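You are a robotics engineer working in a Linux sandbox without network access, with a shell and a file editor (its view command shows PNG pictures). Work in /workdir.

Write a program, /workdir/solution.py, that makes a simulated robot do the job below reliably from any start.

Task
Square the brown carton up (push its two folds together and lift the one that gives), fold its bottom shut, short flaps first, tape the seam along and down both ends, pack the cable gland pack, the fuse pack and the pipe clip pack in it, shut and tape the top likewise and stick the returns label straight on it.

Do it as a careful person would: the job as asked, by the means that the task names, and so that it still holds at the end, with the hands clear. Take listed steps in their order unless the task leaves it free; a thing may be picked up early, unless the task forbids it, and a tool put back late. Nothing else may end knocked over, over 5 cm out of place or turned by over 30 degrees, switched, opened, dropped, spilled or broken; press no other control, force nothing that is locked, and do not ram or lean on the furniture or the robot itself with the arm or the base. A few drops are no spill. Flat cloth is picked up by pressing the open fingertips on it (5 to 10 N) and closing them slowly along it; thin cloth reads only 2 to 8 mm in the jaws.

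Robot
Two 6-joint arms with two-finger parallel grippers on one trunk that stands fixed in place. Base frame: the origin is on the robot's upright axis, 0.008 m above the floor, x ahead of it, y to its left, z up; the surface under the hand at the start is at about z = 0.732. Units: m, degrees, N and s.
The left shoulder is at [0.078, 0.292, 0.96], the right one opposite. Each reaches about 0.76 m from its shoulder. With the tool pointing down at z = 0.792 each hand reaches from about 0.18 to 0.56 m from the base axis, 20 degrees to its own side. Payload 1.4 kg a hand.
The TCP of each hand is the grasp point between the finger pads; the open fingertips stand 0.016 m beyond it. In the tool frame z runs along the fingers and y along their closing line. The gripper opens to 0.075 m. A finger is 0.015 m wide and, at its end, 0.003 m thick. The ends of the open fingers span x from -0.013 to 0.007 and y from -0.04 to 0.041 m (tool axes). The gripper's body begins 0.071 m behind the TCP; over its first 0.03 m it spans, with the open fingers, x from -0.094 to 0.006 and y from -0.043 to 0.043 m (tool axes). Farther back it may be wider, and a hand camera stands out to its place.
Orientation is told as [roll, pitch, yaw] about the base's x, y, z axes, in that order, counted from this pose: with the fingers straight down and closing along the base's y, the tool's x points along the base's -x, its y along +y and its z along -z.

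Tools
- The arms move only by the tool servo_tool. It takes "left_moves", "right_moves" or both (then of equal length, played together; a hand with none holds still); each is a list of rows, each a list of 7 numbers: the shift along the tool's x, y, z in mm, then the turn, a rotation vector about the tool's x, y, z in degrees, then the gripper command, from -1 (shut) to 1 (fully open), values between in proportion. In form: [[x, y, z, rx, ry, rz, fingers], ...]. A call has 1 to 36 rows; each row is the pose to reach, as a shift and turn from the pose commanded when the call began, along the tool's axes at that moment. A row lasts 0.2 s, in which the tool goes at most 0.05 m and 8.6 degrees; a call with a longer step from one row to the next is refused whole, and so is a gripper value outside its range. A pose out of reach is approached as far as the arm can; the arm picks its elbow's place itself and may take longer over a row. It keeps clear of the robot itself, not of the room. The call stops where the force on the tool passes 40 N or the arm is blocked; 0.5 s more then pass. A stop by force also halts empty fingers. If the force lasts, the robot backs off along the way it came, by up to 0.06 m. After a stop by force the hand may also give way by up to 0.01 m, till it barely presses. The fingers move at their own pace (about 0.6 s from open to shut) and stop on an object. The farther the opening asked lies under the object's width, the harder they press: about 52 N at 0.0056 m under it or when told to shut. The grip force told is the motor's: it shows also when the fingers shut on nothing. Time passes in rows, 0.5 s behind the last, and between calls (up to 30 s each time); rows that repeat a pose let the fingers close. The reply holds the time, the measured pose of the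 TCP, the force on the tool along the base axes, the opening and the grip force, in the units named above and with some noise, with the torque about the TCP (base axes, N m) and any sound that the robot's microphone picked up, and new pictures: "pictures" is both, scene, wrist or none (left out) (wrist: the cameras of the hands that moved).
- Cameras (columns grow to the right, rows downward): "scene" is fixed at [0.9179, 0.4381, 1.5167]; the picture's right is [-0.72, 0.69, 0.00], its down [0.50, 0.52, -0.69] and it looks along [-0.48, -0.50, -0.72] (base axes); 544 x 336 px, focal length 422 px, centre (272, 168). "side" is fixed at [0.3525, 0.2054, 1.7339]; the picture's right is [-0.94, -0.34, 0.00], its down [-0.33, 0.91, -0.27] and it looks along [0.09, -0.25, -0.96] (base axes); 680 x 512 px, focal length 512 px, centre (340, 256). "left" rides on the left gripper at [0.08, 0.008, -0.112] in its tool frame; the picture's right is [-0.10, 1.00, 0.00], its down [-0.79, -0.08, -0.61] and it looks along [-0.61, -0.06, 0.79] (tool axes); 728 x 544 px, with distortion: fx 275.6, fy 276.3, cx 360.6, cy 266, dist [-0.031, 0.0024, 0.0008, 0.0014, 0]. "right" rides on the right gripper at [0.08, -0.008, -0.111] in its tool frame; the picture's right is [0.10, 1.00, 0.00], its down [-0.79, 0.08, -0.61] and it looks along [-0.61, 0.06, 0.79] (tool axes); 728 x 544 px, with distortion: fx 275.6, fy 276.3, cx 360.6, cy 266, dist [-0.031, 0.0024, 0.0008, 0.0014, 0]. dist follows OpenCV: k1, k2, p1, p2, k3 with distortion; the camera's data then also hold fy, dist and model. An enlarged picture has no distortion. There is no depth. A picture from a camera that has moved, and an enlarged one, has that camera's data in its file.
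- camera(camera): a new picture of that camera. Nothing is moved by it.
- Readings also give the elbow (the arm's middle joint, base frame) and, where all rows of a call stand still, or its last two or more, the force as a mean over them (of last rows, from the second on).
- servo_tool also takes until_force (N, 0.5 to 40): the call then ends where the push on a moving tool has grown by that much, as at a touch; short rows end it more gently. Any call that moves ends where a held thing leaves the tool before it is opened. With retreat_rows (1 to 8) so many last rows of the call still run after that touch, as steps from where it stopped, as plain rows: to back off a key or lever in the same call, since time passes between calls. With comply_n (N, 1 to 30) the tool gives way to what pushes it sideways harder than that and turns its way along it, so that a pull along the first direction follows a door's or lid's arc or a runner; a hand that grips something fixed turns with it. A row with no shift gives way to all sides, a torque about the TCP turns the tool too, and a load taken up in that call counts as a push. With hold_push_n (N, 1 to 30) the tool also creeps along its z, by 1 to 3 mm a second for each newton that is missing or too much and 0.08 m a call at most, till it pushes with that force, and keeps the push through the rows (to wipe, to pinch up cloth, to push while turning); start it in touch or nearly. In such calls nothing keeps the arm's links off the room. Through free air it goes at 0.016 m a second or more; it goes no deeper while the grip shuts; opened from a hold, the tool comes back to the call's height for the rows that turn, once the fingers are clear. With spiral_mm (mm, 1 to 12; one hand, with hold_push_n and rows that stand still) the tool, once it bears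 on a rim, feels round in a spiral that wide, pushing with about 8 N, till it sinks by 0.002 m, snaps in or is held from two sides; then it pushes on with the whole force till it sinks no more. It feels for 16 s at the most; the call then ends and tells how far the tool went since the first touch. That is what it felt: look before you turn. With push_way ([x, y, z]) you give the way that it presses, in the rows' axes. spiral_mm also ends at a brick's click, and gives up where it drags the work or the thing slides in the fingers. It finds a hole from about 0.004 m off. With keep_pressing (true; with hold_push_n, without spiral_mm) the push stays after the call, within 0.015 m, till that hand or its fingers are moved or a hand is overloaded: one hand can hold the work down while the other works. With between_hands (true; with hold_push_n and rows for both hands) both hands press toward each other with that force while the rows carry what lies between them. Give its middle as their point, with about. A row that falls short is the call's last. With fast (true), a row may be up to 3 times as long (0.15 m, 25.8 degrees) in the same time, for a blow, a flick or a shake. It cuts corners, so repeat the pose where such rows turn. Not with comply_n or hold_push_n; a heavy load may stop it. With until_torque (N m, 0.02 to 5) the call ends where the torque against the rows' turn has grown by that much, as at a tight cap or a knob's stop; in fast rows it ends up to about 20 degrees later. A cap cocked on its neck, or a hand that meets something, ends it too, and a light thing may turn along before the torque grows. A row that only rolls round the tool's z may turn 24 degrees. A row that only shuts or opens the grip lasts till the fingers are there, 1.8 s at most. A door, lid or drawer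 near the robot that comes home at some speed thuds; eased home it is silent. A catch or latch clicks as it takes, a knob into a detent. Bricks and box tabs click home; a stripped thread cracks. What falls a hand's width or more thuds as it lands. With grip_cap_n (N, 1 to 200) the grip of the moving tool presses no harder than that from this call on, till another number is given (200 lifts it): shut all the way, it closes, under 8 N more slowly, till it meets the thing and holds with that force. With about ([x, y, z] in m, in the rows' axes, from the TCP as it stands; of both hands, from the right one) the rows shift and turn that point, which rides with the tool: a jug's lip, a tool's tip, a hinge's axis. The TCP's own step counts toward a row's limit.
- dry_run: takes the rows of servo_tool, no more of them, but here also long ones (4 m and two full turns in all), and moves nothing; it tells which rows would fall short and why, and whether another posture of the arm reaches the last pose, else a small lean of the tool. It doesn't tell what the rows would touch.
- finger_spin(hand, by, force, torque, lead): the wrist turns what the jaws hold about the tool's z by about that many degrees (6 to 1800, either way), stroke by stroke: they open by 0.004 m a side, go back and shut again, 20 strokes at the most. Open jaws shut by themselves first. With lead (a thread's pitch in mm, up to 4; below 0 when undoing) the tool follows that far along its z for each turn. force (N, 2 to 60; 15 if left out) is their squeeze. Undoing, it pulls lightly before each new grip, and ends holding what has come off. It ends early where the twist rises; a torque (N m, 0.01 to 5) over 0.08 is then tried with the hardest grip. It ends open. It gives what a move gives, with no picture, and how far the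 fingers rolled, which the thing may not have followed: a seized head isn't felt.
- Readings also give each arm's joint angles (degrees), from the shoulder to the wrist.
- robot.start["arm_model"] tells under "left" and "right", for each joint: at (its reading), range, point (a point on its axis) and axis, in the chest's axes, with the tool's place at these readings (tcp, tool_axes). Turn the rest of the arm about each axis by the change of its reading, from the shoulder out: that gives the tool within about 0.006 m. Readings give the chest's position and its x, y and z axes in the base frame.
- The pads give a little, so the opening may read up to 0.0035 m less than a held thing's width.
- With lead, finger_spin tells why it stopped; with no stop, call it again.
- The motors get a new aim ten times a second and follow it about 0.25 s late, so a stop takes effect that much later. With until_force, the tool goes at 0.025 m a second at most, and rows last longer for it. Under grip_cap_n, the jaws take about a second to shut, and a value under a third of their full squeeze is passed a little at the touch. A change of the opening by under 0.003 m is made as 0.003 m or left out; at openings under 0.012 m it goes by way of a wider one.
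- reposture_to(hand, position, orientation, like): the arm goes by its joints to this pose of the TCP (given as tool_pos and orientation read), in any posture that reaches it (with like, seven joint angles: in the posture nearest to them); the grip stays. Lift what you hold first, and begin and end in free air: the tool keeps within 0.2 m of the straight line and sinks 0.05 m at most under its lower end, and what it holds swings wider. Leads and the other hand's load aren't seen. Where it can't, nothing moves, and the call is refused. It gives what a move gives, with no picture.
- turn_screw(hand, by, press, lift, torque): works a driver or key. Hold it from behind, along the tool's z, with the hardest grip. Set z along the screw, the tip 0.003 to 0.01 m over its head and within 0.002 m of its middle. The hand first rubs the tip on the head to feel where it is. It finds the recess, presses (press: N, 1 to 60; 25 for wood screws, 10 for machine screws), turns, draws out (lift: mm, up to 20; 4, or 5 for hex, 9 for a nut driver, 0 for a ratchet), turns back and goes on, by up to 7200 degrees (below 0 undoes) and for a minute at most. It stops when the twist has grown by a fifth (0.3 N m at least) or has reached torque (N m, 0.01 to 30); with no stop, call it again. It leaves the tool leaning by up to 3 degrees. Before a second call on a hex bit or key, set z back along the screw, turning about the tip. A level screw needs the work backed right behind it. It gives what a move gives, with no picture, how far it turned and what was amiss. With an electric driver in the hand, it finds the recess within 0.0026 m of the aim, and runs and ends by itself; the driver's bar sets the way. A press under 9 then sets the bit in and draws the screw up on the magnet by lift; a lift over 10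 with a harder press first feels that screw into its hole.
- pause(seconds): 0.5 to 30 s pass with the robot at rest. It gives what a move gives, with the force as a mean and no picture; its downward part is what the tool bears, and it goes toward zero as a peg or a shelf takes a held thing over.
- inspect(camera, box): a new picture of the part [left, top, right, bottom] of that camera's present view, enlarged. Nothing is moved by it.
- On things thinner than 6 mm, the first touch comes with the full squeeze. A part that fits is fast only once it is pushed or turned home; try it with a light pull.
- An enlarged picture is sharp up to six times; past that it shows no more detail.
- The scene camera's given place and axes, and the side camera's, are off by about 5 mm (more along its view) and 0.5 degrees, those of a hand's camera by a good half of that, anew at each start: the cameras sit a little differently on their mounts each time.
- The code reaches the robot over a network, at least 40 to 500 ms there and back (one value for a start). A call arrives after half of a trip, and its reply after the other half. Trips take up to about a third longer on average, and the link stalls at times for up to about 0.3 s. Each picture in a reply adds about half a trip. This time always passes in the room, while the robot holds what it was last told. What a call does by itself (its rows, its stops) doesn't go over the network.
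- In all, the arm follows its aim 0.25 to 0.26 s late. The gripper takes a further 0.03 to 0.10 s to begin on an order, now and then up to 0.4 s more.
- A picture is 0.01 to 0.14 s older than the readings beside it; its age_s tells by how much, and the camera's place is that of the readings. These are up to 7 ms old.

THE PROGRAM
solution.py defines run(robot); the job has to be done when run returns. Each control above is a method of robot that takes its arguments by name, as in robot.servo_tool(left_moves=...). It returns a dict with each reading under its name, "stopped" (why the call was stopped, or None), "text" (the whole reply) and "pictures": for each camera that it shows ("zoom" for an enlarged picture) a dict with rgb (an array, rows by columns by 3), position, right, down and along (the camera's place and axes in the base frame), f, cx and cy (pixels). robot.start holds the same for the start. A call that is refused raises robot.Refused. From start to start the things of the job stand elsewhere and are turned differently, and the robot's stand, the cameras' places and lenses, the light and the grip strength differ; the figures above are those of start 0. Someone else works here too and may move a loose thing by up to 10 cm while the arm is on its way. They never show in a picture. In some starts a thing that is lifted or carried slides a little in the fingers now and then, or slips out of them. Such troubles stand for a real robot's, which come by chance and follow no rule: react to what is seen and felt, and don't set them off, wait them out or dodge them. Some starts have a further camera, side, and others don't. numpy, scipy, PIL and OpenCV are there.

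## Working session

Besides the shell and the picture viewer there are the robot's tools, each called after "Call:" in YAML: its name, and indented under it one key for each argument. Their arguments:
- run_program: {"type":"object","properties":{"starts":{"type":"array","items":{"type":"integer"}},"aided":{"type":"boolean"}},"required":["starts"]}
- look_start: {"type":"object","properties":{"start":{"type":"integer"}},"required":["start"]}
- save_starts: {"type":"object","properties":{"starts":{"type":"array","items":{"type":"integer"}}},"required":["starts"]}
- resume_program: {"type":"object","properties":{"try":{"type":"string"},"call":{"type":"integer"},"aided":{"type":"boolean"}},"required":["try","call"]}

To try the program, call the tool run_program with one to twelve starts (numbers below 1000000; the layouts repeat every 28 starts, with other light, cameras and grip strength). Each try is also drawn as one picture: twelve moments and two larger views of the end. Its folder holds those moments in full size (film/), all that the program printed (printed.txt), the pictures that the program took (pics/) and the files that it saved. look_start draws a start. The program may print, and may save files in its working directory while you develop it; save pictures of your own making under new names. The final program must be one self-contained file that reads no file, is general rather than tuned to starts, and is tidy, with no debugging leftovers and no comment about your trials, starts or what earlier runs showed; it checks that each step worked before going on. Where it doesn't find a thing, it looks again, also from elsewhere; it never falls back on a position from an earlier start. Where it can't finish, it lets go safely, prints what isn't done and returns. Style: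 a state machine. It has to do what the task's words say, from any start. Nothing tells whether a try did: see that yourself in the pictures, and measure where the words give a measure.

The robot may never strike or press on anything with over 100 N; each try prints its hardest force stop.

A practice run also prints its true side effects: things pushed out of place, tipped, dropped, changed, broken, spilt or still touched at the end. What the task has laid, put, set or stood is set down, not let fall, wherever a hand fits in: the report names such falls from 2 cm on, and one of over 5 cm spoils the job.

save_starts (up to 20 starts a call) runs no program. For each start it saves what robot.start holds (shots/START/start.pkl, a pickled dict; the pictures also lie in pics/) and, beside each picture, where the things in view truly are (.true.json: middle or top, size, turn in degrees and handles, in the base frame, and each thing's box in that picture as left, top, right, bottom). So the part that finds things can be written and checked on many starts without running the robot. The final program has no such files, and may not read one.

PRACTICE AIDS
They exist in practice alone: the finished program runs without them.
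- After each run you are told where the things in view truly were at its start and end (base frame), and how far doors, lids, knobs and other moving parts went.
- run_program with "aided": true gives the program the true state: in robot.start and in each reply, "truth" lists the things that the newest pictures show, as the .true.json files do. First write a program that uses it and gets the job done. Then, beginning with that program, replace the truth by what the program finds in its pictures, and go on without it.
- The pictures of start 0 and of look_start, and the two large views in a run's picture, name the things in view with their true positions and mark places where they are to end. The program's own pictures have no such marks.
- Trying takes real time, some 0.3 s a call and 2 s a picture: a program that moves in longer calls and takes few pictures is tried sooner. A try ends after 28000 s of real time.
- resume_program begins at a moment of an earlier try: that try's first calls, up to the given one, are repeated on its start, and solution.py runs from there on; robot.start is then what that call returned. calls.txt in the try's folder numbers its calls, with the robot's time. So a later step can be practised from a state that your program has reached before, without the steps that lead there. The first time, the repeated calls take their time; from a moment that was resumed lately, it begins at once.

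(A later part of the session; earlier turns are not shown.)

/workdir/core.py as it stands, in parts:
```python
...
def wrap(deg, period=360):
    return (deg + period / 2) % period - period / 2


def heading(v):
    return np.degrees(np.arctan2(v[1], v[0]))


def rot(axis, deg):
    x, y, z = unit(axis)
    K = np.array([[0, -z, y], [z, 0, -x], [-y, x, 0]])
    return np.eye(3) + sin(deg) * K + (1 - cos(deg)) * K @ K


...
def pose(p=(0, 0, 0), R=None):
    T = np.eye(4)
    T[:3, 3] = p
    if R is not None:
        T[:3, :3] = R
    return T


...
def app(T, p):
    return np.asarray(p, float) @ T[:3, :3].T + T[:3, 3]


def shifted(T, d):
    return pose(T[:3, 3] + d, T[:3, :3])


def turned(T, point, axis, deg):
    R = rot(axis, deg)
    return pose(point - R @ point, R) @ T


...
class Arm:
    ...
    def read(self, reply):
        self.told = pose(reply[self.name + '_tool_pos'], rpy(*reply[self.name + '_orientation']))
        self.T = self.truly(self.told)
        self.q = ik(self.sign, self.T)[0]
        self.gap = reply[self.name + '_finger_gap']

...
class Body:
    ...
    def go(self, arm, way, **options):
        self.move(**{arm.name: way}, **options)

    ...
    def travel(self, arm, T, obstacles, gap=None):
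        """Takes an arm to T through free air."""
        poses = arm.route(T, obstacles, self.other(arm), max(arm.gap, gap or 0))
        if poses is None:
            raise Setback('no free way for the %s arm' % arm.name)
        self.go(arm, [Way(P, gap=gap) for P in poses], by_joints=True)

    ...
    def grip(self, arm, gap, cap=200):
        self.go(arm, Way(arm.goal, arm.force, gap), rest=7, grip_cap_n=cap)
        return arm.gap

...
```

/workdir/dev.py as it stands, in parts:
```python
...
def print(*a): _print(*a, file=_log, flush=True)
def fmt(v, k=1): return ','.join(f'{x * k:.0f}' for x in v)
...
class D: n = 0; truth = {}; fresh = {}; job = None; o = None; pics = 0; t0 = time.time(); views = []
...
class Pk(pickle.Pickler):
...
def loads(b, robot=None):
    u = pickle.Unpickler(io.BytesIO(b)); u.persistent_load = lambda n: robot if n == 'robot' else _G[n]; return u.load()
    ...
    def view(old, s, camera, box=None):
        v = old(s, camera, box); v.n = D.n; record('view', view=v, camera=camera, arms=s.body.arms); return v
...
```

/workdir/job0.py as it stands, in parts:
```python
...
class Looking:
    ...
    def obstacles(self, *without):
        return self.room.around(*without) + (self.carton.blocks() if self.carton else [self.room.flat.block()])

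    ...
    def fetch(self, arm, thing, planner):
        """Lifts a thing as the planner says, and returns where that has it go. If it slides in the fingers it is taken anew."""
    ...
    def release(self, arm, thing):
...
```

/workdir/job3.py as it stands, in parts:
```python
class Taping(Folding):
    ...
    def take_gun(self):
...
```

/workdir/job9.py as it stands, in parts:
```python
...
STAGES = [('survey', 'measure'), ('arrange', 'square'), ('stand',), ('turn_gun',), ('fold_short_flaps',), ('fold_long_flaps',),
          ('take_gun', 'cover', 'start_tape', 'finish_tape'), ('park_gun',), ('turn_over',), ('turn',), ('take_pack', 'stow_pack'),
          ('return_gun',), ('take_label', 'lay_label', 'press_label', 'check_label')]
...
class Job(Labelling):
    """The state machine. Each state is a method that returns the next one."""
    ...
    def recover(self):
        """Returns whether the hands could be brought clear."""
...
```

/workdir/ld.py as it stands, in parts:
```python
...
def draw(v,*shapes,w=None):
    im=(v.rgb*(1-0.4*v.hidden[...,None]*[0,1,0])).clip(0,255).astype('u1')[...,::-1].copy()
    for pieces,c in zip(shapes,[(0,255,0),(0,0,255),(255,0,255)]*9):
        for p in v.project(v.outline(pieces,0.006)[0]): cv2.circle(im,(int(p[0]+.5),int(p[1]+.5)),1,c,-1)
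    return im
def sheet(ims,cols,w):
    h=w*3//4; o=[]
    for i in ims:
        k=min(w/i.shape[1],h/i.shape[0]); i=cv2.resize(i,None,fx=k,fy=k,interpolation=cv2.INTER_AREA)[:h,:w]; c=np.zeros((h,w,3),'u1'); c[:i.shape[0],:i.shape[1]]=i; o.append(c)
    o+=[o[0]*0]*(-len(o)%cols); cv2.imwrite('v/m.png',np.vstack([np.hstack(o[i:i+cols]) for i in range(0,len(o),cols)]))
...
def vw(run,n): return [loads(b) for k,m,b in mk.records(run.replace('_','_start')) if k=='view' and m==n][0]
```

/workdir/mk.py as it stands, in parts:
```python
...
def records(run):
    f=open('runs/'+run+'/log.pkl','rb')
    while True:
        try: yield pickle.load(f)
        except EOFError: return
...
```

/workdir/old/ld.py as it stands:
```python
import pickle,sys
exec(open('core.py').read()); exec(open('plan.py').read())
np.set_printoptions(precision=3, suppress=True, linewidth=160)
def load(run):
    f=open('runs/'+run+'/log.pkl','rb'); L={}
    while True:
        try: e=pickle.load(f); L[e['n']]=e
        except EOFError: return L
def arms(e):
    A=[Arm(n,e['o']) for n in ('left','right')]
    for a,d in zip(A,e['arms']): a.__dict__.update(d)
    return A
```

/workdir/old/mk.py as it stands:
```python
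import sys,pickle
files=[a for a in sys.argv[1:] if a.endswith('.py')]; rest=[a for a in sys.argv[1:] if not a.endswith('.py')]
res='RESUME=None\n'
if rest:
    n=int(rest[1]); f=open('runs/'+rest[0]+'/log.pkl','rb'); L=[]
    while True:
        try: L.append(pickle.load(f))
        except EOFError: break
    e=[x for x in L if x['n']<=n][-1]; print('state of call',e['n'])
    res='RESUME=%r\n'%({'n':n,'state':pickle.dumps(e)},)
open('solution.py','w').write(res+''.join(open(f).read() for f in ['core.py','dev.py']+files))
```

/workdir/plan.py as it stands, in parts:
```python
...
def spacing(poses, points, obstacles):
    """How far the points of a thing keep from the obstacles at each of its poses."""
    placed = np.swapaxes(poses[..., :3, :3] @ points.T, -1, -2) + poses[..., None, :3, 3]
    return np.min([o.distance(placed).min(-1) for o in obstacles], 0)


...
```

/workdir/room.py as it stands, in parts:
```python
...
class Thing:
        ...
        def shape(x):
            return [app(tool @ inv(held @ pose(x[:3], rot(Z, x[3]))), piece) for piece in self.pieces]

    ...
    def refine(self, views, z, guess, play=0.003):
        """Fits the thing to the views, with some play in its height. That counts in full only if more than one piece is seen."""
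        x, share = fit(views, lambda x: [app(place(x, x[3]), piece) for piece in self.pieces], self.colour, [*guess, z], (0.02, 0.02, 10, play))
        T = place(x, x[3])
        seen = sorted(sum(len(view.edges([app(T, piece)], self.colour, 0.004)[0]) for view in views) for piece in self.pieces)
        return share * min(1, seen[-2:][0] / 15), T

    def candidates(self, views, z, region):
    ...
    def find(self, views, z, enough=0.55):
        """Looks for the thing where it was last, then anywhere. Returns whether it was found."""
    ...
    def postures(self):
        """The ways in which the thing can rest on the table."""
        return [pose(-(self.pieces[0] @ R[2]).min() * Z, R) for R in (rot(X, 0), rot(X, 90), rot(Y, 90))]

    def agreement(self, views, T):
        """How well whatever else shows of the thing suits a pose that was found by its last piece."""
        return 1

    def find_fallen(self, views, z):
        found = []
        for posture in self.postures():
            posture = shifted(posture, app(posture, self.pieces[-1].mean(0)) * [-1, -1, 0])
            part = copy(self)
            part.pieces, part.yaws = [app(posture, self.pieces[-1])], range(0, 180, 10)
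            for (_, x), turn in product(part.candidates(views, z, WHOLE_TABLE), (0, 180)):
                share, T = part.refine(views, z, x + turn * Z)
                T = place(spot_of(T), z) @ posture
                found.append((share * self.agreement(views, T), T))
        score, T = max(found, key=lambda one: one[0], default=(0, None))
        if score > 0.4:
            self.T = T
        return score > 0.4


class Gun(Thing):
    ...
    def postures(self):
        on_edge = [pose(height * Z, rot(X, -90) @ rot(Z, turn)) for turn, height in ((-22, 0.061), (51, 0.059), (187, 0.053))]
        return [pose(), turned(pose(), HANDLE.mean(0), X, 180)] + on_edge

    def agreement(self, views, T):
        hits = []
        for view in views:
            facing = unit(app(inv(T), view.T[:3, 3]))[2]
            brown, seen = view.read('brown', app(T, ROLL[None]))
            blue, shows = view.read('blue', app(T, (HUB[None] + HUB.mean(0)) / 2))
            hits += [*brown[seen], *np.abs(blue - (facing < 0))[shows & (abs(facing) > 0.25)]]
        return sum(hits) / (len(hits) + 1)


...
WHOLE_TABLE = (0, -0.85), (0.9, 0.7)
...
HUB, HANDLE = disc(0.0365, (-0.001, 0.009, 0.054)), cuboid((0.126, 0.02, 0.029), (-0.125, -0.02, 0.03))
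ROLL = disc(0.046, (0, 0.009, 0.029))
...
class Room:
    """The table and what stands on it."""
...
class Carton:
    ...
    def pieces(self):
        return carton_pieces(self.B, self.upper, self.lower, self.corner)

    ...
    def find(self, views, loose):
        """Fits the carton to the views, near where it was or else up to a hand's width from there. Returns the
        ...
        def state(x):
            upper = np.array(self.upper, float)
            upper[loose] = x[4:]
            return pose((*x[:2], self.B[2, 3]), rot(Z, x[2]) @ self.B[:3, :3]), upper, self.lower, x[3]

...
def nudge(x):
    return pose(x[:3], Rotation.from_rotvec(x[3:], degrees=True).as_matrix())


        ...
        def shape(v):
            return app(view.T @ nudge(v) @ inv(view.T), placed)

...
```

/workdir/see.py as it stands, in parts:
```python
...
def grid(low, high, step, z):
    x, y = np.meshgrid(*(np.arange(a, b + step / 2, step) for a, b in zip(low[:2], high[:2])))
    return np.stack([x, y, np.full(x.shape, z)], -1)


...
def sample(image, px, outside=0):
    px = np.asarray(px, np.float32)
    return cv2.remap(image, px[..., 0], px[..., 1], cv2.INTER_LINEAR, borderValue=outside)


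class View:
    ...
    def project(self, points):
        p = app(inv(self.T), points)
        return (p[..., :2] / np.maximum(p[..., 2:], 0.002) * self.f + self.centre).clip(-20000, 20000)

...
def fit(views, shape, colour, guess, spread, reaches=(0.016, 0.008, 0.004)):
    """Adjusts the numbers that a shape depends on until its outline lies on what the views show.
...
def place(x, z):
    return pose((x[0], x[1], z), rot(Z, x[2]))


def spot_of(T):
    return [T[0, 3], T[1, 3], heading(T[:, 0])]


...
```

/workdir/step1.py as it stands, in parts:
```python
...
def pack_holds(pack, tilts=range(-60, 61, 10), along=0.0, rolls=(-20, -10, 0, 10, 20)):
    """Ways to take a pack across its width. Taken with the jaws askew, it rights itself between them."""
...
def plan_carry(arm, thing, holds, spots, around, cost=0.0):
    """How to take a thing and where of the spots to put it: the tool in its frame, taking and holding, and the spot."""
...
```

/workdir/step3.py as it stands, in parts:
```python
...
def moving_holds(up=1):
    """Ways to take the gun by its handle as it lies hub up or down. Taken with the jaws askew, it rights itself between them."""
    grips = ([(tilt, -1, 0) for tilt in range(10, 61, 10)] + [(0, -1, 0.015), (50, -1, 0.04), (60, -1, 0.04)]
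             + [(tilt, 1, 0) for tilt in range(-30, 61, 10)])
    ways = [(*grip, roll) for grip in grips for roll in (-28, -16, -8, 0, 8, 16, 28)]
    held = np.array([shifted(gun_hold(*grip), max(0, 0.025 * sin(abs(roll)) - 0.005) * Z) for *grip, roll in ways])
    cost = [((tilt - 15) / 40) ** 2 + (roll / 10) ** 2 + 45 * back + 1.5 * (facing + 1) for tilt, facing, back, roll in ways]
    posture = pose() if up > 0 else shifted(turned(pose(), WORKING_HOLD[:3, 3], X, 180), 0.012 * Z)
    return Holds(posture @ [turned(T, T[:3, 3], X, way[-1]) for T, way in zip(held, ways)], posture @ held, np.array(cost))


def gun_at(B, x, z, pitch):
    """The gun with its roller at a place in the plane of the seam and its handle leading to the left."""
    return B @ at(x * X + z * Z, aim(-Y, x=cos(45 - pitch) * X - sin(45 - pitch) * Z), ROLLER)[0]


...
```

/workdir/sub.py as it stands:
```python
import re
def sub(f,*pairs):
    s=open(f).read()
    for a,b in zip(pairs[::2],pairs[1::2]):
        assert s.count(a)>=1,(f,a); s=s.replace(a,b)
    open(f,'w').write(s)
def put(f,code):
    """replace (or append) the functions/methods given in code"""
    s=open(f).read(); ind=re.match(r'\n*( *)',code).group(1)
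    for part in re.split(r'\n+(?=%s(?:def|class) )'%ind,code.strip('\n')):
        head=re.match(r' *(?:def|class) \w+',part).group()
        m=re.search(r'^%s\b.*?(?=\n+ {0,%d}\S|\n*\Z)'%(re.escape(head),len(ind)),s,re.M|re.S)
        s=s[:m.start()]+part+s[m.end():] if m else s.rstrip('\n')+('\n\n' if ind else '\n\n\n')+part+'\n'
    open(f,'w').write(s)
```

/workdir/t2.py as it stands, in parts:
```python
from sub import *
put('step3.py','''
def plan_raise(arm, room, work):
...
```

```bash
cd /workdir && W=110 ./lg 129_78 228 999 "settle|travel|come_away l|False [12] |~ [0-9]* carton|fetch r|release|retrace| put |grip|prod r"
```

```text
!SOUND 229 ['thud']
! DROPPED 230 0.2 -0.08 0.0 -35 0.0
~ 240 tape gun True 3 share 0.29 ('565,-252', 162) ('607,-259,767', 161.0) 0,0,100 0
  242 slide r 558,-258,792 e -4,2,-1 F 1,-1,-12 g 0
  243 slide r 603,-469,786 e -3,-34,-8 F 0,-3,-8 g 0
  244 slide r 603,-468,824 e -0,1,-2 F -1,0,2 g 0
~ 250 tape gun True 3 share 0.51 ('577,-426', -143) ('611,-400,767', -143.0) 0,0,100 0
! RECOVERED 250 True 577,-426,740 0,0,100 {'name': 'blue tape gun', 'centre': [0.611, -0.4, 0.767], 'size': [0
~ 261 hold ('0,0,0', '0,0,0', '601,-399,772') ('604,-400,775', 2)
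~ 263 hold ('0,0,0', '0,0,0', '430,-457,790') ('434,-459,792', 1)
~ 272 tape gun True 1 share 0.89 ('441,-422', 69) ('435,-460,767', 69.0)
~ 282 hold ('-2,0,-5', '0,0,0', '428,-454,784') ('434,-457,783', 0)
! DROPPED 286 0.22 -0.1 -0.03 0 0.0
~ 295 tape gun True 3 share 0.51 ('688,-411', 99) ('702,-447,767', 98.0) 0,0,100 0
  297 slide r 675,-414,788 e -4,-1,-6 F 2,-0,-12 g 0
  298 slide r 489,-441,788 e -12,-2,-5 F -5,-1,-10 g 0
  299 slide r 487,-438,826 e -2,3,-2 F -1,-0,2 g 0
~ 305 tape gun True 3 share 0.57 ('522,-422', 121) ('549,-455,767', 120.0) 0,0,100 0
! RECOVERED 305 True 522,-422,740 0,0,100 {'name': 'blue tape gun', 'centre': [0.549, -0.455, 0.767], 'size': 
~ 318 hold ('0,0,0', '0,0,0', '541,-454,783') ('546,-455,782', 0)
~ 320 hold ('0,0,0', '0,0,0', '422,-475,790') ('426,-479,790', 1)
~ 329 tape gun True 1 share 0.87 ('439,-446', 59) ('428,-481,767', 60.0)
~ 339 hold ('-1,0,-4', '0,0,0', '420,-473,784') ('426,-476,784', 1)
!SOUND 342 ['thud']
! DROPPED 343 0.24 -0.1 0.03 -15 0.0
~ 352 tape gun False 3 share 0.11 False ('469,-449,766', 149.0) 0,0,100 174
~ 354 tape gun True 3 share 0.51 ('437,-422', 146) ('469,-451,766', 149.0) 0,0,-100 174
  359 ease r 513,-493,795 e 10,-3,4 F -3,1,4 g 50
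~ 368 tape gun True 3 share 0.44 ('472,-446', 148) ('504,-470,766', 149.0) 0,0,-100 176
  373 ease r 550,-517,794 e 11,-4,4 F -4,2,4 g 50
~ 382 tape gun False 3 share 0.44 False ('538,-486,766', 149.0) 0,0,-100 176
~ 384 tape gun True 3 share 0.34 ('504,-462', 148) ('538,-486,766', 149.0) 0,0,-100 176
  389 ease r 585,-530,794 e 13,-2,5 F -3,1,4 g 50
~ 398 tape gun False 3 share 0.40 False ('571,-502,766', 150.0) 0,0,-100 176
~ 400 tape gun True 3 share 0.39 ('539,-474', 147) ('571,-502,766', 150.0) 0,0,-100 176
~ 416 tape gun False 3 share 0.49 False ('583,-507,766', 153.0) 0,0,-100 176
~ 418 tape gun True 3 share 0.55 ('548,-481', 150) ('583,-507,766', 153.0) 0,0,-100 176
  425 ease r 621,-544,795 e 2,1,4 F -2,1,2 g 50
~ 434 tape gun False 3 share 0.40 False ('611,-520,766', 153.0) 0,0,-100 176
~ 436 tape gun False 3 share 0.44 False ('611,-520,766', 153.0) 0,0,-100 176
~ 438 tape gun False 3 share 0.34 False ('611,-520,766', 153.0) 0,0,-100 176
~ 440 tape gun True 3 share 0.46 ('580,-492', 149) ('611,-520,766', 153.0) 0,0,-100 176
!RECOVER 440 Setback('the right arm cannot reach') ['come_away:2714', 'come_away:2576', 'set_right:2590', 'fet
recover: the right arm cannot reach
~ 449 tape gun False 3 share 0.32 False ('611,-520,766', 153.0) 0,0,-100 176
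~ 451 tape gun False 3 share 0.41 False ('611,-520,766', 153.0) 0,0,-100 176
~ 453 tape gun False 3 share 0.50 False ('611,-520,766', 153.0) 0,0,-100 176
~ 455 tape gun False 3 share 0.50 False ('611,-520,766', 153.0) 0,0,-100 176
~ 457 tape gun True 3 share 0.55 ('566,-500', 154) ('611,-520,766', 153.0) 0,0,-100 176
  459 slide r 565,-486,791 e -6,6,-9 F 1,-1,-11 g 0
  460 slide r 398,-438,792 e -40,9,-8 F -4,2,-12 g 0
  461 slide r 396,-437,829 e -2,1,-3 F -0,0,2 g 0
~ 467 tape gun True 3 share 0.24 ('416,-458', 151) ('449,-476,767', 151.0) 0,0,-100 180
  473 ease r 498,-522,794 e 10,-1,5 F -3,1,4 g 50
~ 482 tape gun False 3 share 0.39 False ('482,-494,766', 153.0) 0,0,-100 176
~ 484 tape gun True 3 share 0.51 ('446,-472', 152) ('482,-494,766', 153.0) 0,0,-100 176
  491 ease r 525,-535,795 e 7,-2,5 F -3,1,4 g 50
~ 500 tape gun False 3 share 0.43 False ('513,-509,766', 154.0) 0,0,-100 176
~ 502 tape gun False 3 share 0.47 False ('513,-509,766', 154.0) 0,0,-100 176
~ 504 tape gun True 3 share 0.48 ('480,-485', 152) ('513,-509,766', 154.0) 0,0,-100 176
  509 ease r 564,-549,794 e 11,-3,4 F -3,2,4 g 50
~ 518 tape gun False 3 share 0.37 False ('548,-526,766', 156.0) 0,0,-100 176
~ 520 tape gun False 3 share 0.44 False ('548,-526,766', 156.0) 0,0,-100 176
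~ 522 tape gun False 3 share 0.42 False ('548,-526,766', 156.0) 0,0,-100 176
~ 524 tape gun False 3 share 0.51 False ('548,-526,766', 156.0) 0,0,-100 176
~ 526 tape gun True 3 share 0.45 ('559,-488', 141) ('548,-526,766', 156.0) 37,-93,0 176
!RECOVER 526 Setback('the right arm cannot reach') ['come_away:2714', 'come_away:2576', 'set_right:2590', 'fet
recover: the right arm cannot reach
~ 535 tape gun False 3 share 0.32 False ('548,-526,766', 156.0) 37,-93,0 176
~ 537 tape gun False 3 share 0.38 False ('548,-526,766', 156.0) 37,-93,0 176
~ 539 tape gun False 3 share 0.21 False ('548,-526,766', 156.0) 37,-93,0 176
~ 541 tape gun False 3 share 0.48 False ('548,-526,766', 156.0) 37,-93,0 176
~ 543 tape gun False 3 share 0.30 False ('548,-526,766', 156.0) 37,-93,0 176
!RECOVER 543 Setback('the tape gun is not to be seen') ['come_away:2714', 'come_away:2576', 'set_right:2582', 
recover: the tape gun is not to be seen
! RECOVERED 543 False 559,-488,801 37,-93,0 {'name': 'blue tape gun', 'centre': [0.548, -0.526, 0.766], 'size'
= end 543 505s wall 87 bbf=52 fbf=53 lbf=89 rbf=89 @417,-60,865 y-45 t90
```

```bash
cd /workdir && cat > g2.py <<'E'
exec(open('ld.py').read())
ims=[]
g=Room().gun
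for n,T in ((354,(0.437,-0.422,146)),(368,(0.472,-0.446,148)),(366,(0.472,-0.446,148))):
    v=vw('129_78',n)['view']; P=g.postures()[1]; G=pose((*T[:2],0.74+P[2,3]),rot(Z,T[2])@P[:3,:3])
    im=draw(v,[app(G,p) for p in g.pieces]); c=v.project(app(G,g.middle)[None])[0].astype(int)
    ims.append(im[max(0,c[1]-140):c[1]+140,max(0,c[0]-187):c[0]+187])
sheet(ims,3,420)
E
python3 g2.py; ./lg 129_78 355 361
```

```text
  355 travel r 473,-474,800 e -6,-1,-5 F 1,0,-0 g 50
  356 travel r 479,-477,794 e -4,-1,-3 F 1,-0,0 g 50
  357 settle r 482,-477,796 e -1,-0,-1 F -1,1,3 g 50
  358 fetch r 533,-501,791 e 30,-11,37 F 3,-2,-11 g 50
  359 ease r 513,-493,795 e 10,-3,4 F -3,1,4 g 50
  360 grip r 512,-493,794 e 9,-3,3 F -3,1,4 g 50
  361 release r 475,-473,837 e -4,0,-6 F -1,1,3 g 50
```

View /workdir/v/m.png

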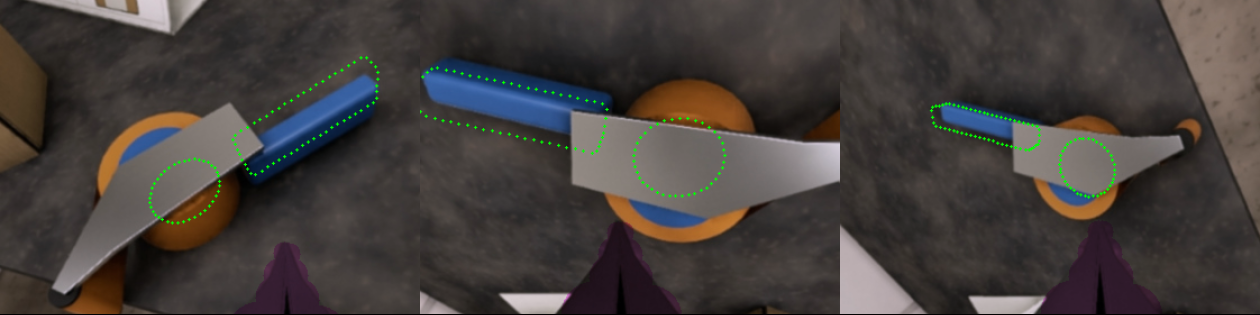

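```bash
cd /workdir && python3 - <<'E'
from sub import *
sub('room.py',"share, T = part.refine(views, z, x + turn * Z)","share, T = part.refine(views, z, x + turn * Z, 0.012)")
sub('step3.py',"WORKING_HOLD[:3, 3], X, 180), 0.012 * Z)","WORKING_HOLD[:3, 3], X, 180), [-0.035, 0, 0.012])",
"(50, -1, 0.04), (60, -1, 0.04)]","(50, -1, 0.04), (60, -1, 0.04)] * int(up > 0)")
E
cat > g2.py <<'E'
exec(open('ld.py').read())
g=Room().gun; g.fallen=True; z=state('129_start78','exp')['job'].room.z
V={n:loads(b) for k,n,b in mk.records('129_start78') if k=='view' and n>345}
for n in (352,354,368,382,398,416,434,449,482,500,526,539):
    r=g.find([V[k]['view'] for k in (n-4,n-2,n)],z); t=V[n]['truth']['blue tape gun']
    print(n,r,r and (fmt(app(g.T,g.middle)-t['centre'],1000),round(heading(g.T[:,0])-t['yaw']),fmt(g.T[2,:3],100)))
E
python3 g2.py
```

```text
352 False False
354 True ('-2,6,5', -3, '0,0,-100')
368 True ('-2,1,5', -1, '0,0,-100')
382 False False
398 False False
416 False False
434 False False
449 False False
482 False False
500 False False
526 True ('23,-14,23', -15, '37,-93,0')
539 False False
```

```bash
cd /workdir && cat > g2.py <<'E'
exec(open('ld.py').read())
g=Room().gun; g.fallen=True; z=state('129_start78','exp')['job'].room.z
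V={n:loads(b) for k,n,b in mk.records('129_start78') if k=='view' and n>345}
def ff(self,views,z):
    o=[]
    for posture in self.postures():
        found=[]
        posture = shifted(posture, app(posture, self.pieces[-1].mean(0)) * [-1, -1, 0])
        part = copy(self)
        part.pieces, part.yaws = [app(posture, self.pieces[-1])], range(0, 180, 10)
        for (_, x), turn in product(part.candidates(views, z, WHOLE_TABLE), (0, 180)):
            share, T = part.refine(views, z, x + turn * Z,0.012); dz=T[2,3]-z
            T = place(spot_of(T), z) @ posture
            a=self.agreement(views, T); found.append((share*a,share,a,dz*10))
        o.append(fmt(max(found,default=(0,0,0,0))[1:],100))
    return o
for n in (352,354,382,398,416,449,500,526,539): print(n,*ff(g,[V[k]['view'] for k in (n-4,n-2,n)],z))
v=V[368]['view']; t=V[368]['truth']['blue tape gun']; R=rot(Z,t['yaw'])@rot(X,180); G=pose(t['centre']-R@g.middle,R)
P=app(G,grid((-0.2,-0.08),(0.13,0.08),0.001,0)); im=sample(v.rgb,v.project(P)).clip(0,255).astype('u1')[...,::-1].copy()
v=V[354]['view']; t=V[354]['truth']['blue tape gun']; R=rot(Z,t['yaw'])@rot(X,180); G=pose(t['centre']-R@g.middle,R)
P=app(G,grid((-0.2,-0.08),(0.13,0.08),0.001,0)); im2=sample(v.rgb,v.project(P)).clip(0,255).astype('u1')[...,::-1].copy()
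b=(255*v.read('blue',P)[0]).astype('u1'); print(im.shape)
cv2.imwrite('v/m.png',np.hstack([im,im2,np.dstack([b,b*0,(255*v.read('brown',P)[0]).astype('u1')])]))
E
python3 g2.py
```

```text
352 45,1,-31 59,56,-33 35,26,-35 20,24,10 8,11,-46
354 50,4,-14 69,65,-14 40,35,-24 1,31,2 51,23,-1
382 50,4,-14 58,66,-14 24,40,-3 16,23,-0 45,19,-4
398 33,4,-16 39,75,-15 49,0,-16 24,43,-31 26,36,9
416 40,5,-15 54,64,-15 39,20,-10 13,29,7 50,21,-5
449 53,1,-20 53,73,-20 38,17,3 10,48,6 23,25,-0
500 45,0,-15 45,65,-15 54,29,-12 27,6,-2 30,49,4
526 43,9,-11 43,67,-11 77,65,-24 22,22,3 44,49,-12
539 29,25,33 29,64,33 29,41,10 13,9,-0 19,24,7
(161, 331, 3)
```

View /workdir/v/m.png

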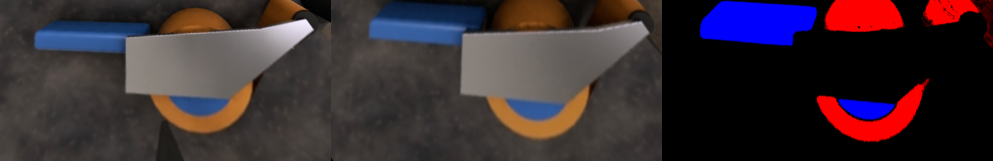

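```bash
cd /workdir && cat > g3.py <<'E'
exec(open('ld.py').read())
g=Room().gun; z=state('129_start78','exp')['job'].room.z
for run,ns,R0 in (('129_start78',(354,382,416,449,500),rot(X,180)),('126_start78',(275,281,291),rot(X,-90)@rot(Z,-22)),('125_start78',(254,263),rot(X,-90)@rot(Z,-22))):
  V={n:loads(b) for k,n,b in mk.records(run) if k=='view' and n>245}
  for n in ns:
    t=V[n]['truth']['blue tape gun']; R=rot(Z,t['yaw'])@R0; G=pose(t['centre']-R@g.middle,R); c=HANDLE.mean(0)
    F=lambda x: G@pose(c)@nudge(x)@pose(-c)
    x,s=fit([V[k]['view'] for k in (n-4,n-2,n)],lambda x:[app(F(x),HANDLE)],'blue',np.zeros(6),[.02]*3+[8]*3)
    print(n,round(s,2),fmt(x[:3],1000),fmt(x[3:]),'h',round(1000*(app(F(x),c)[2]-z)),fmt(F(x)[2,:3],100),t['tilt'])
E
python3 g3.py
```

```text
354 0.65 4,-0,10 -5,2,2 h 16 4,9,-99 174
382 0.64 3,-2,8 3,3,-0 h 17 6,-6,-100 176
416 0.61 2,-3,8 10,5,1 h 17 8,-17,-98 176
449 0.46 -5,-2,25 -1,-11,3 h 1 -19,2,-98 176
500 0.47 1,-4,11 6,2,-2 h 14 4,-11,-99 176
275 0.76 -9,3,1 -0,2,-2 h 25 41,-91,1 90
281 0.79 -5,4,3 -4,2,-2 h 26 41,-91,-5 90
291 0.69 -4,1,3 6,-0,-2 h 29 40,-91,9 90
254 0.86 0,3,1 3,-1,-0 h 29 38,-92,4 90
263 0.89 1,1,1 3,-0,-0 h 31 38,-93,5 90
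```

```bash
cd /workdir && python3 - <<'E'
from sub import *
sub('room.py',"x + turn * Z, 0.012)","x + turn * Z, 0.005)","turned(pose(), HANDLE.mean(0), X, 180)]","pose(0.047 * Z, rot(X, 180))]",
"""            brown, seen = view.read('brown', app(T, ROLL[None]))
""","""            brown, seen = view.read('brown', app(T, ROLL[None, (facing > -0.25) | (ROLL[:, 1] > 0.025)]))
""")
sub('step3.py',"[-0.035, 0, 0.012]","[-0.035, 0, 0.007]")
E
cat > g2.py <<'E'
exec(open('ld.py').read())
g=Room().gun; g.fallen=True; z=state('129_start78','exp')['job'].room.z
for run,ns in (('129_start78',(240,250,295,305,352,354,368,382,398,416,434,449,482,500,526,539)),('126_start78',(243,247,251,275,281,291,301)),('125_start78',(254,263))):
  V={n:loads(b) for k,n,b in mk.records(run) if k=='view' and n>230}
  for n in ns:
    r=g.find([V[k]['view'] for k in (n-4,n-2,n)],z); t=V[n]['truth']['blue tape gun']
    print(n,t['tilt'],r and (fmt(app(g.T,g.middle)-t['centre'],1000),round(wrap(heading(g.T[:,0])-t['yaw'])),round(g.T[2,2])),end=' | ')
E
python3 g2.py
```

```text
240 0 ('-5,-2,2', 1, 1) | 250 0 ('-6,-1,2', 0, 1) | 295 0 ('-6,-1,2', 1, 1) | 305 0 ('-5,1,2', 1, 1) | 352 174 ('17,-11,-8', 0, -1) | 354 174 ('-2,6,-8', -3, -1) | 368 176 ('-2,1,-8', -1, -1) | 382 176 ('-3,2,-8', -1, -1) | 398 176 ('-6,-1,-8', 1, -1) | 416 176 ('-2,2,-8', -2, -1) | 434 176 ('-0,2,-8', -2, -1) | 449 176 ('4,-5,-8', -1, -1) | 482 176 ('-2,-2,-8', 0, -1) | 500 176 ('-8,-4,-8', 3, -1) | 526 176 ('21,-11,23', -15, 0) | 539 176 False | 243 176 ('4,-8,-8', 3, -1) | 247 175 False | 251 176 ('25,6,-8', 4, -1) | 275 90 ('-0,1,1', 0, 0) | 281 90 ('-2,-2,1', -1, 0) | 291 90 ('1,-2,1', -1, 0) | 301 0 ('-0,1,2', 0, 1) | 254 90 ('-2,-1,1', 1, 0) | 263 90 ('-2,-0,1', 0, 0) | 
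```

```bash
cd /workdir && cat > x1.py <<'E'
def exp(self):
    body, arm, gun, room = self.body, self.left, self.room.gun, self.room
    for pack in room.packs[::2]:
        try:
            H = pack_holds(pack, (-50,), 0.0, (0,))
            S = np.array([pose((x, y, room.z + pack.size[0] / 2 + 0.002), rot(Z, yaw) @ rot(Y, s)) for x in (0.38, 0.42, 0.46, 0.5) for y in (0.36, 0.42, 0.48, 0.54) for yaw in range(0, 360, 30) for s in (90, -90)])
            spot = self.fetch(arm, pack, lambda: plan_carry(arm, pack, H, S, self.obstacles(pack), np.exp((0.1 - spacing(S, np.zeros((1, 3)), self.obstacles(pack)[1:])) / 0.02)))
            body.travel(arm, shifted(spot @ pack.held, 0.02 * Z), self.obstacles()); body.go(arm, spot @ pack.held, speed=0.05); self.release(arm, pack); pack.T = spot; pack.fallen = True
        except Setback as e:
            print('!EXP', e)
        r = self.recover(); print('! RECOVERED', D.n, r, fmt(pack.T[:3, 3], 1000), fmt(pack.T[2, :3], 100), D.truth.get(pack.name))
    arm = self.right
    for x, y, z, pitch in DROPS:
        try:
            self.take_gun()
            body.travel(arm, gun_at(self.carton.B @ pose(y * Y), x, z, pitch) @ gun.held, self.obstacles())
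            body.grip(arm, 0.05); body.grip(arm, 0)
            print('! DROPPED', D.n, x, y, z, pitch, arm.gap)
        except Setback as e:
            print('!EXP', e)
        r = self.recover(); print('! RECOVERED', D.n, r, fmt(gun.T[:3, 3], 1000), fmt(gun.T[2, :3], 100), D.truth.get('blue tape gun'))
        if not r: break
DROPS = [(0.24, -0.1, 0.03, -15), (0.16, 0, 0.006, -35), (0.22, -0.1, 0.0, -25)]
Job.exp = exp
STAGES.append(('exp',))
E
python3 mk.py 124_start78 take_gun as=exp x1.py
```

```text
resume 124_start78 215
```

Call:
resume_program:
  try: "124_start78"
  call: 215
  aided: true

```text
start 78: the program ran to its end; ended at 1026 s after 410 calls; force stops 0; side effects: none; picture: runs/130_start78/film.png
truly, at the start (base frame, m): brown carton middle [0.388, 0.018, 0.74], turned -83.0 degrees; cable gland pack middle [0.334, 0.222, 0.758], turned -67.0 degrees; brown carton inside top [0.344, 0.013, 0.817], turned -83.0 degrees; fuse pack middle [0.437, 0.199, 0.748], turned -172.0 degrees; pipe clip pack middle [0.287, 0.366, 0.757], turned -46.0 degrees; returns label middle [0.553, 0.252, 0.814], turned -97.0 degrees; brown carton left bottom flap middle [0.299, 0.043, 0.747], turned to 0.0 degrees (shut 90.0, open 0.0); brown carton front bottom flap middle [0.3, 0.008, 0.74], turned to 0.0 degrees (shut 90.0, open 0.0); brown carton left wall middle [0.384, 0.053, 0.747], turned to 2.0 degrees (shut 90.0, open 0.0); brown carton back bottom flap middle [0.318, -0.141, 0.749], turned to 0.0 degrees (shut 90.0, open 0.0); brown carton back wall middle [0.406, -0.13, 0.749], turned to 178.0 degrees (shut 90.0, open 0.0); brown carton right bottom flap middle [0.326, -0.176, 0.743], turned to -0.0 degrees (shut 90.0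, open 0.0); brown carton left top flap middle [0.468, 0.064, 0.747], turned to 0.0 degrees (shut 90.0, open 0.0); brown carton front top flap middle [0.476, 0.029, 0.74], turned to 0.0 degrees (shut 90.0, open 0.0); brown carton right wall middle [0.411, -0.166, 0.743], turned to 2.0 degrees (shut 90.0, open 0.0); label feeder middle [0.579, 0.249, 0.776], turned -97.0 degrees
truly, at the end (base frame, m): brown carton middle [0.375, -0.135, 0.865], turned -43.0 degrees; cable gland pack middle [0.334, 0.222, 0.758], turned -67.0 degrees; brown carton inside top [0.428, -0.078, 0.909], turned -43.0 degrees; fuse pack middle [0.43, 0.202, 0.748], turned -173.0 degrees; pipe clip pack middle [0.287, 0.366, 0.757], turned -46.0 degrees; returns label middle [0.553, 0.252, 0.814], turned -97.0 degrees; blue tape gun middle [0.456, -0.465, 0.767], turned 125.0 degrees; brown carton right wall middle [0.512, -0.157, 0.865], turned to 87.5 degrees (shut 90.0, open 0.0); brown carton right top flap middle [0.511, -0.157, 0.78], turned to 0.8 degrees (shut 90.0, open 0.0); brown carton right bottom flap middle [0.485, -0.13, 0.912], turned to 88.7 degrees (shut 90.0, open 0.0); label feeder middle [0.579, 0.249, 0.776], turned -97.0 degrees; brown carton front top flap middle [0.376, -0.134, 0.776], turned to 0.6 degrees (shut 90.0, open 0.0); brown carton left wall middle [0.349, -0.004, 0.865], turned to 87.5 degrees (shut 90.0, open 0.0); brown carton left bottom flap middle [0.375, -0.031, 0.912], turned to 88.8 degrees (shut 90.0, open 0.0); brown carton front bottom flap middle [0.396, -0.112, 0.939], turned to 53.0 degrees (shut 90.0, open 0.0)
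truly, parts that move: brown carton left bottom flap turns from 90 (shut) to 0 (open) degrees: 0 at the start, 0 to 88.8 on the way, 88.8 at the end; brown carton front bottom flap turns from 90 (shut) to 0 (open) degrees: 0 at the start, 0 to 53 on the way, 53 at the end; brown carton left wall turns from 90 (shut) to 0 (open) degrees: 2 at the start, 2 to 87.5 on the way, 87.5 at the end; brown carton back bottom flap turns from 90 (shut) to 0 (open) degrees: 0 at the start, 0 to 51.8 on the way, 51.7 at the end; brown carton back wall turns from 90 (shut) to 0 (open) degrees: 178 at the start, 92.5 to 178 on the way, 92.5 at the end; brown carton right bottom flap turns from 90 (shut) to 0 (open) degrees: -0 at the start, -0 to 88.7 on the way, 88.7 at the end; brown carton left top flap turns from 90 (shut) to 0 (open) degrees: 0 at the start, 0 to 0 on the way, 0 at the end; brown carton front top flap turns from 90 (shut) to 0 (open) degrees: 0 at the start, 0 to 0.6 on the way, 0.6 at the end
```

```bash
cd /workdir && W=100 ./lg 130_78 215 999 "settle|travel|come_away l|False [12] |~ [0-9]* carton|fetch [rl]|release|retrace| put |grip|prod [rl]|slide|hold| exp "
```

```text
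!EXP the left arm has no room
! RECOVERED 219 True 328,224,740 0,0,100 {'name': 'cable gland pack', 'centre': [0.334, 0.222, 0.758
~ 225 fuse pack False 4 share 0.49 False ('437,199,748', -172.0)
~ 227 fuse pack True 1 share 0.82 ('433,202', 8) ('437,199,748', -172.0)
~ 242 fuse pack False 4 share 0.55 False ('433,200,748', -172.0)
~ 244 fuse pack True 1 share 0.82 ('428,204', 8) ('433,200,748', -172.0)
~ 250 fuse pack False 4 share 0.46 False ('433,200,748', -172.0)
~ 252 fuse pack True 1 share 0.84 ('430,204', 8) ('433,200,748', -172.0)
~ 268 fuse pack False 4 share 0.48 False ('433,200,748', -172.0)
~ 270 fuse pack True 1 share 0.82 ('427,202', 7) ('433,200,748', -172.0)
~ 276 fuse pack False 4 share 0.46 False ('433,200,748', -172.0)
~ 278 fuse pack True 1 share 0.86 ('429,203', 8) ('433,200,748', -172.0)
~ 293 fuse pack False 4 share 0.46 False ('429,201,748', -172.0)
~ 295 fuse pack True 1 share 0.82 ('425,205', 8) ('429,201,748', -172.0)
~ 301 fuse pack False 4 share 0.47 False ('429,201,748', -172.0)
~ 303 fuse pack True 1 share 0.80 ('426,205', 8) ('429,201,748', -172.0)
~ 317 fuse pack False 4 share 0.47 False ('430,201,748', -173.0)
~ 319 fuse pack True 1 share 0.82 ('426,204', 7) ('430,201,748', -173.0)
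~ 325 fuse pack False 4 share 0.46 False ('430,201,748', -173.0)
~ 327 fuse pack True 1 share 0.82 ('426,204', 7) ('430,201,748', -173.0)
~ 342 fuse pack False 4 share 0.46 False ('429,202,748', -173.0)
~ 344 fuse pack True 1 share 0.80 ('424,206', 7) ('429,202,748', -173.0)
~ 350 fuse pack False 4 share 0.47 False ('429,202,748', -173.0)
~ 352 fuse pack True 1 share 0.80 ('424,205', 7) ('429,202,748', -173.0)
~ 367 fuse pack False 4 share 0.47 False ('429,202,748', -173.0)
~ 369 fuse pack True 1 share 0.80 ('425,206', 7) ('429,202,748', -173.0)
~ 375 fuse pack False 4 share 0.47 False ('429,202,748', -173.0)
~ 377 fuse pack True 1 share 0.80 ('424,206', 7) ('429,202,748', -173.0)
~ 392 fuse pack False 4 share 0.48 False ('430,202,748', -173.0)
~ 394 fuse pack True 1 share 0.80 ('425,205', 6) ('430,202,748', -173.0)
!EXP the fuse pack cannot be taken
! RECOVERED 397 True 425,205,740 0,0,100 {'name': 'fuse pack', 'centre': [0.43, 0.202, 0.748], 'size
!STOP 412 stopped in row 31 (right hand): the held thing left the tool; the commanded pose is now th
!EXP an arm has met something
~ 422 tape gun True 3 share 0.29 ('630,-495', 134) ('636,-541,788', 134.0) 37,-93,0 90
~ 433 tape gun True 3 share 0.74 ('702,-424', 113) ('728,-456,767', 113.0) 0,0,100 0
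~ 443 tape gun True 3 share 0.72 ('533,-427', 117) ('560,-461,767', 117.0) 0,0,100 0
! RECOVERED 443 True 533,-427,740 0,0,100 {'name': 'blue tape gun', 'centre': [0.56, -0.461, 0.767],
~ 464 tape gun True 1 share 0.90 ('445,-421', 69) ('440,-459,767', 69.0)
!SOUND 473 ['thud']
! DROPPED 474 0.16 0 0.006 -35 0.0
~ 483 tape gun False 3 share 0.36 False ('721,-374,792', 113.0) 0,0,100 66
~ 485 tape gun True 3 share 0.45 ('712,-336', 126) ('721,-374,792', 113.0) 37,-93,0 66
~ 498 tape gun False 3 share 0.32 False ('734,-370,792', 116.0) 37,-93,0 62
~ 500 tape gun True 3 share 0.33 ('728,-326', 120) ('734,-370,792', 116.0) 37,-93,0 62
~ 512 tape gun False 3 share 0.33 False ('754,-360,791', 121.0) 37,-93,0 56
~ 514 tape gun False 3 share 0.34 False ('754,-360,791', 121.0) 37,-93,0 56
~ 516 tape gun False 3 share 0.40 False ('754,-360,791', 121.0) 37,-93,0 56
~ 518 tape gun False 3 share 0.41 False ('754,-360,791', 121.0) 37,-93,0 56
~ 520 tape gun True 3 share 0.31 ('769,-309', 126) ('754,-360,791', 121.0) 37,-93,0 56
~ 530 tape gun True 3 share 0.43 ('732,-321', 150) ('773,-333,767', 148.0) 0,0,100 0
~ 540 tape gun True 3 share 0.27 ('633,-460', 171) ('668,-463,767', 172.0) 0,0,100 0
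~ 550 tape gun True 3 share 0.28 ('446,-448', 172) ('485,-450,767', 172.0) 0,0,100 0
! RECOVERED 550 True 446,-448,740 0,0,100 {'name': 'blue tape gun', 'centre': [0.485, -0.45, 0.767],
~ 573 tape gun True 1 share 0.90 ('461,-441', 59) ('449,-477,767', 59.0)
!SOUND 584 ['thud']
! DROPPED 585 0.22 -0.1 0.0 -25 0.0
~ 594 tape gun True 3 share 0.50 ('677,-458', 128) ('673,-503,788', 127.0) 37,-93,0 90
~ 605 tape gun True 3 share 0.62 ('735,-411', 107) ('758,-445,767', 107.0) 0,0,100 0
~ 615 tape gun True 3 share 0.75 ('567,-418', 117) ('593,-452,767', 116.0) 0,0,100 0
~ 625 tape gun True 3 share 0.70 ('426,-434', 124) ('456,-465,767', 125.0) 0,0,100 0
! RECOVERED 625 True 426,-434,740 0,0,100 {'name': 'blue tape gun', 'centre': [0.456, -0.465, 0.767]
= end 625 533s wall 88 fbf=53 lbf=89 rbf=89 @375,-135,865 y-43 t90
```

```bash
cd /workdir && W=100 ./lg 130_78 220 241 "settle"; cat > g2.py <<'E'
exec(open('ld.py').read())
p=Room().packs[2]; T=place((0.433,0.202,8),0.74); ims=[]
for k,n,b in mk.records('130_start78'):
    if k=='view' and 221<=n<=236 and n!=227:
        v=loads(b)['view']; im=draw(v,[app(T,q) for q in p.pieces]); c=v.project(T[None,:3,3])[0].astype(int); print(n,round(p.refine([v],0.74,spot_of(T),0.01)[0],2),end=' ')
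        ims.append(im[max(0,c[1]-120):c[1]+120,max(0,c[0]-160):c[0]+160] if 0<c[0]<im.shape[1] and 0<c[1]<im.shape[0] else im)
sheet(ims,3,320)
E
python3 g2.py
```

```text
  220 travel l 383,199,784 e -2,6,-0 F 2,-1,-1 g 75
~ 225 fuse pack False 4 share 0.49 False ('437,199,748', -172.0)
  226 travel l 350,200,883 e -2,-0,1 F 0,-0,-1 g 5
~ 227 fuse pack True 1 share 0.82 ('433,202', 8) ('437,199,748', -172.0)
  228 travel l 391,203,776 e -4,6,-2 F 1,-1,-1 g 75
  230 fetch l 435,203,747 e 2,1,1 F 4,-1,-5 g 75
  232 grip l 432,203,745 e -1,0,-1 F 3,-1,-3 g 53
  233 fetch l 429,204,763 e -4,2,-4 F 0,-1,-1 g 53
~ 234 hold False ('433,201,762', 1)
  235 fetch l 432,204,753 e -1,1,-1 F 2,-1,-3 g 53
  236 release l 429,205,747 e -4,2,-3 F 3,-1,-3 g 53
  237 grip l 430,204,748 e -3,1,-2 F 3,-1,-3 g 75
  238 release l 386,200,787 e -1,4,-1 F -2,-1,3 g 75
221 0.03 222 0.0 223 1.0 224 0.03 225 0.04 234 0.0 
```

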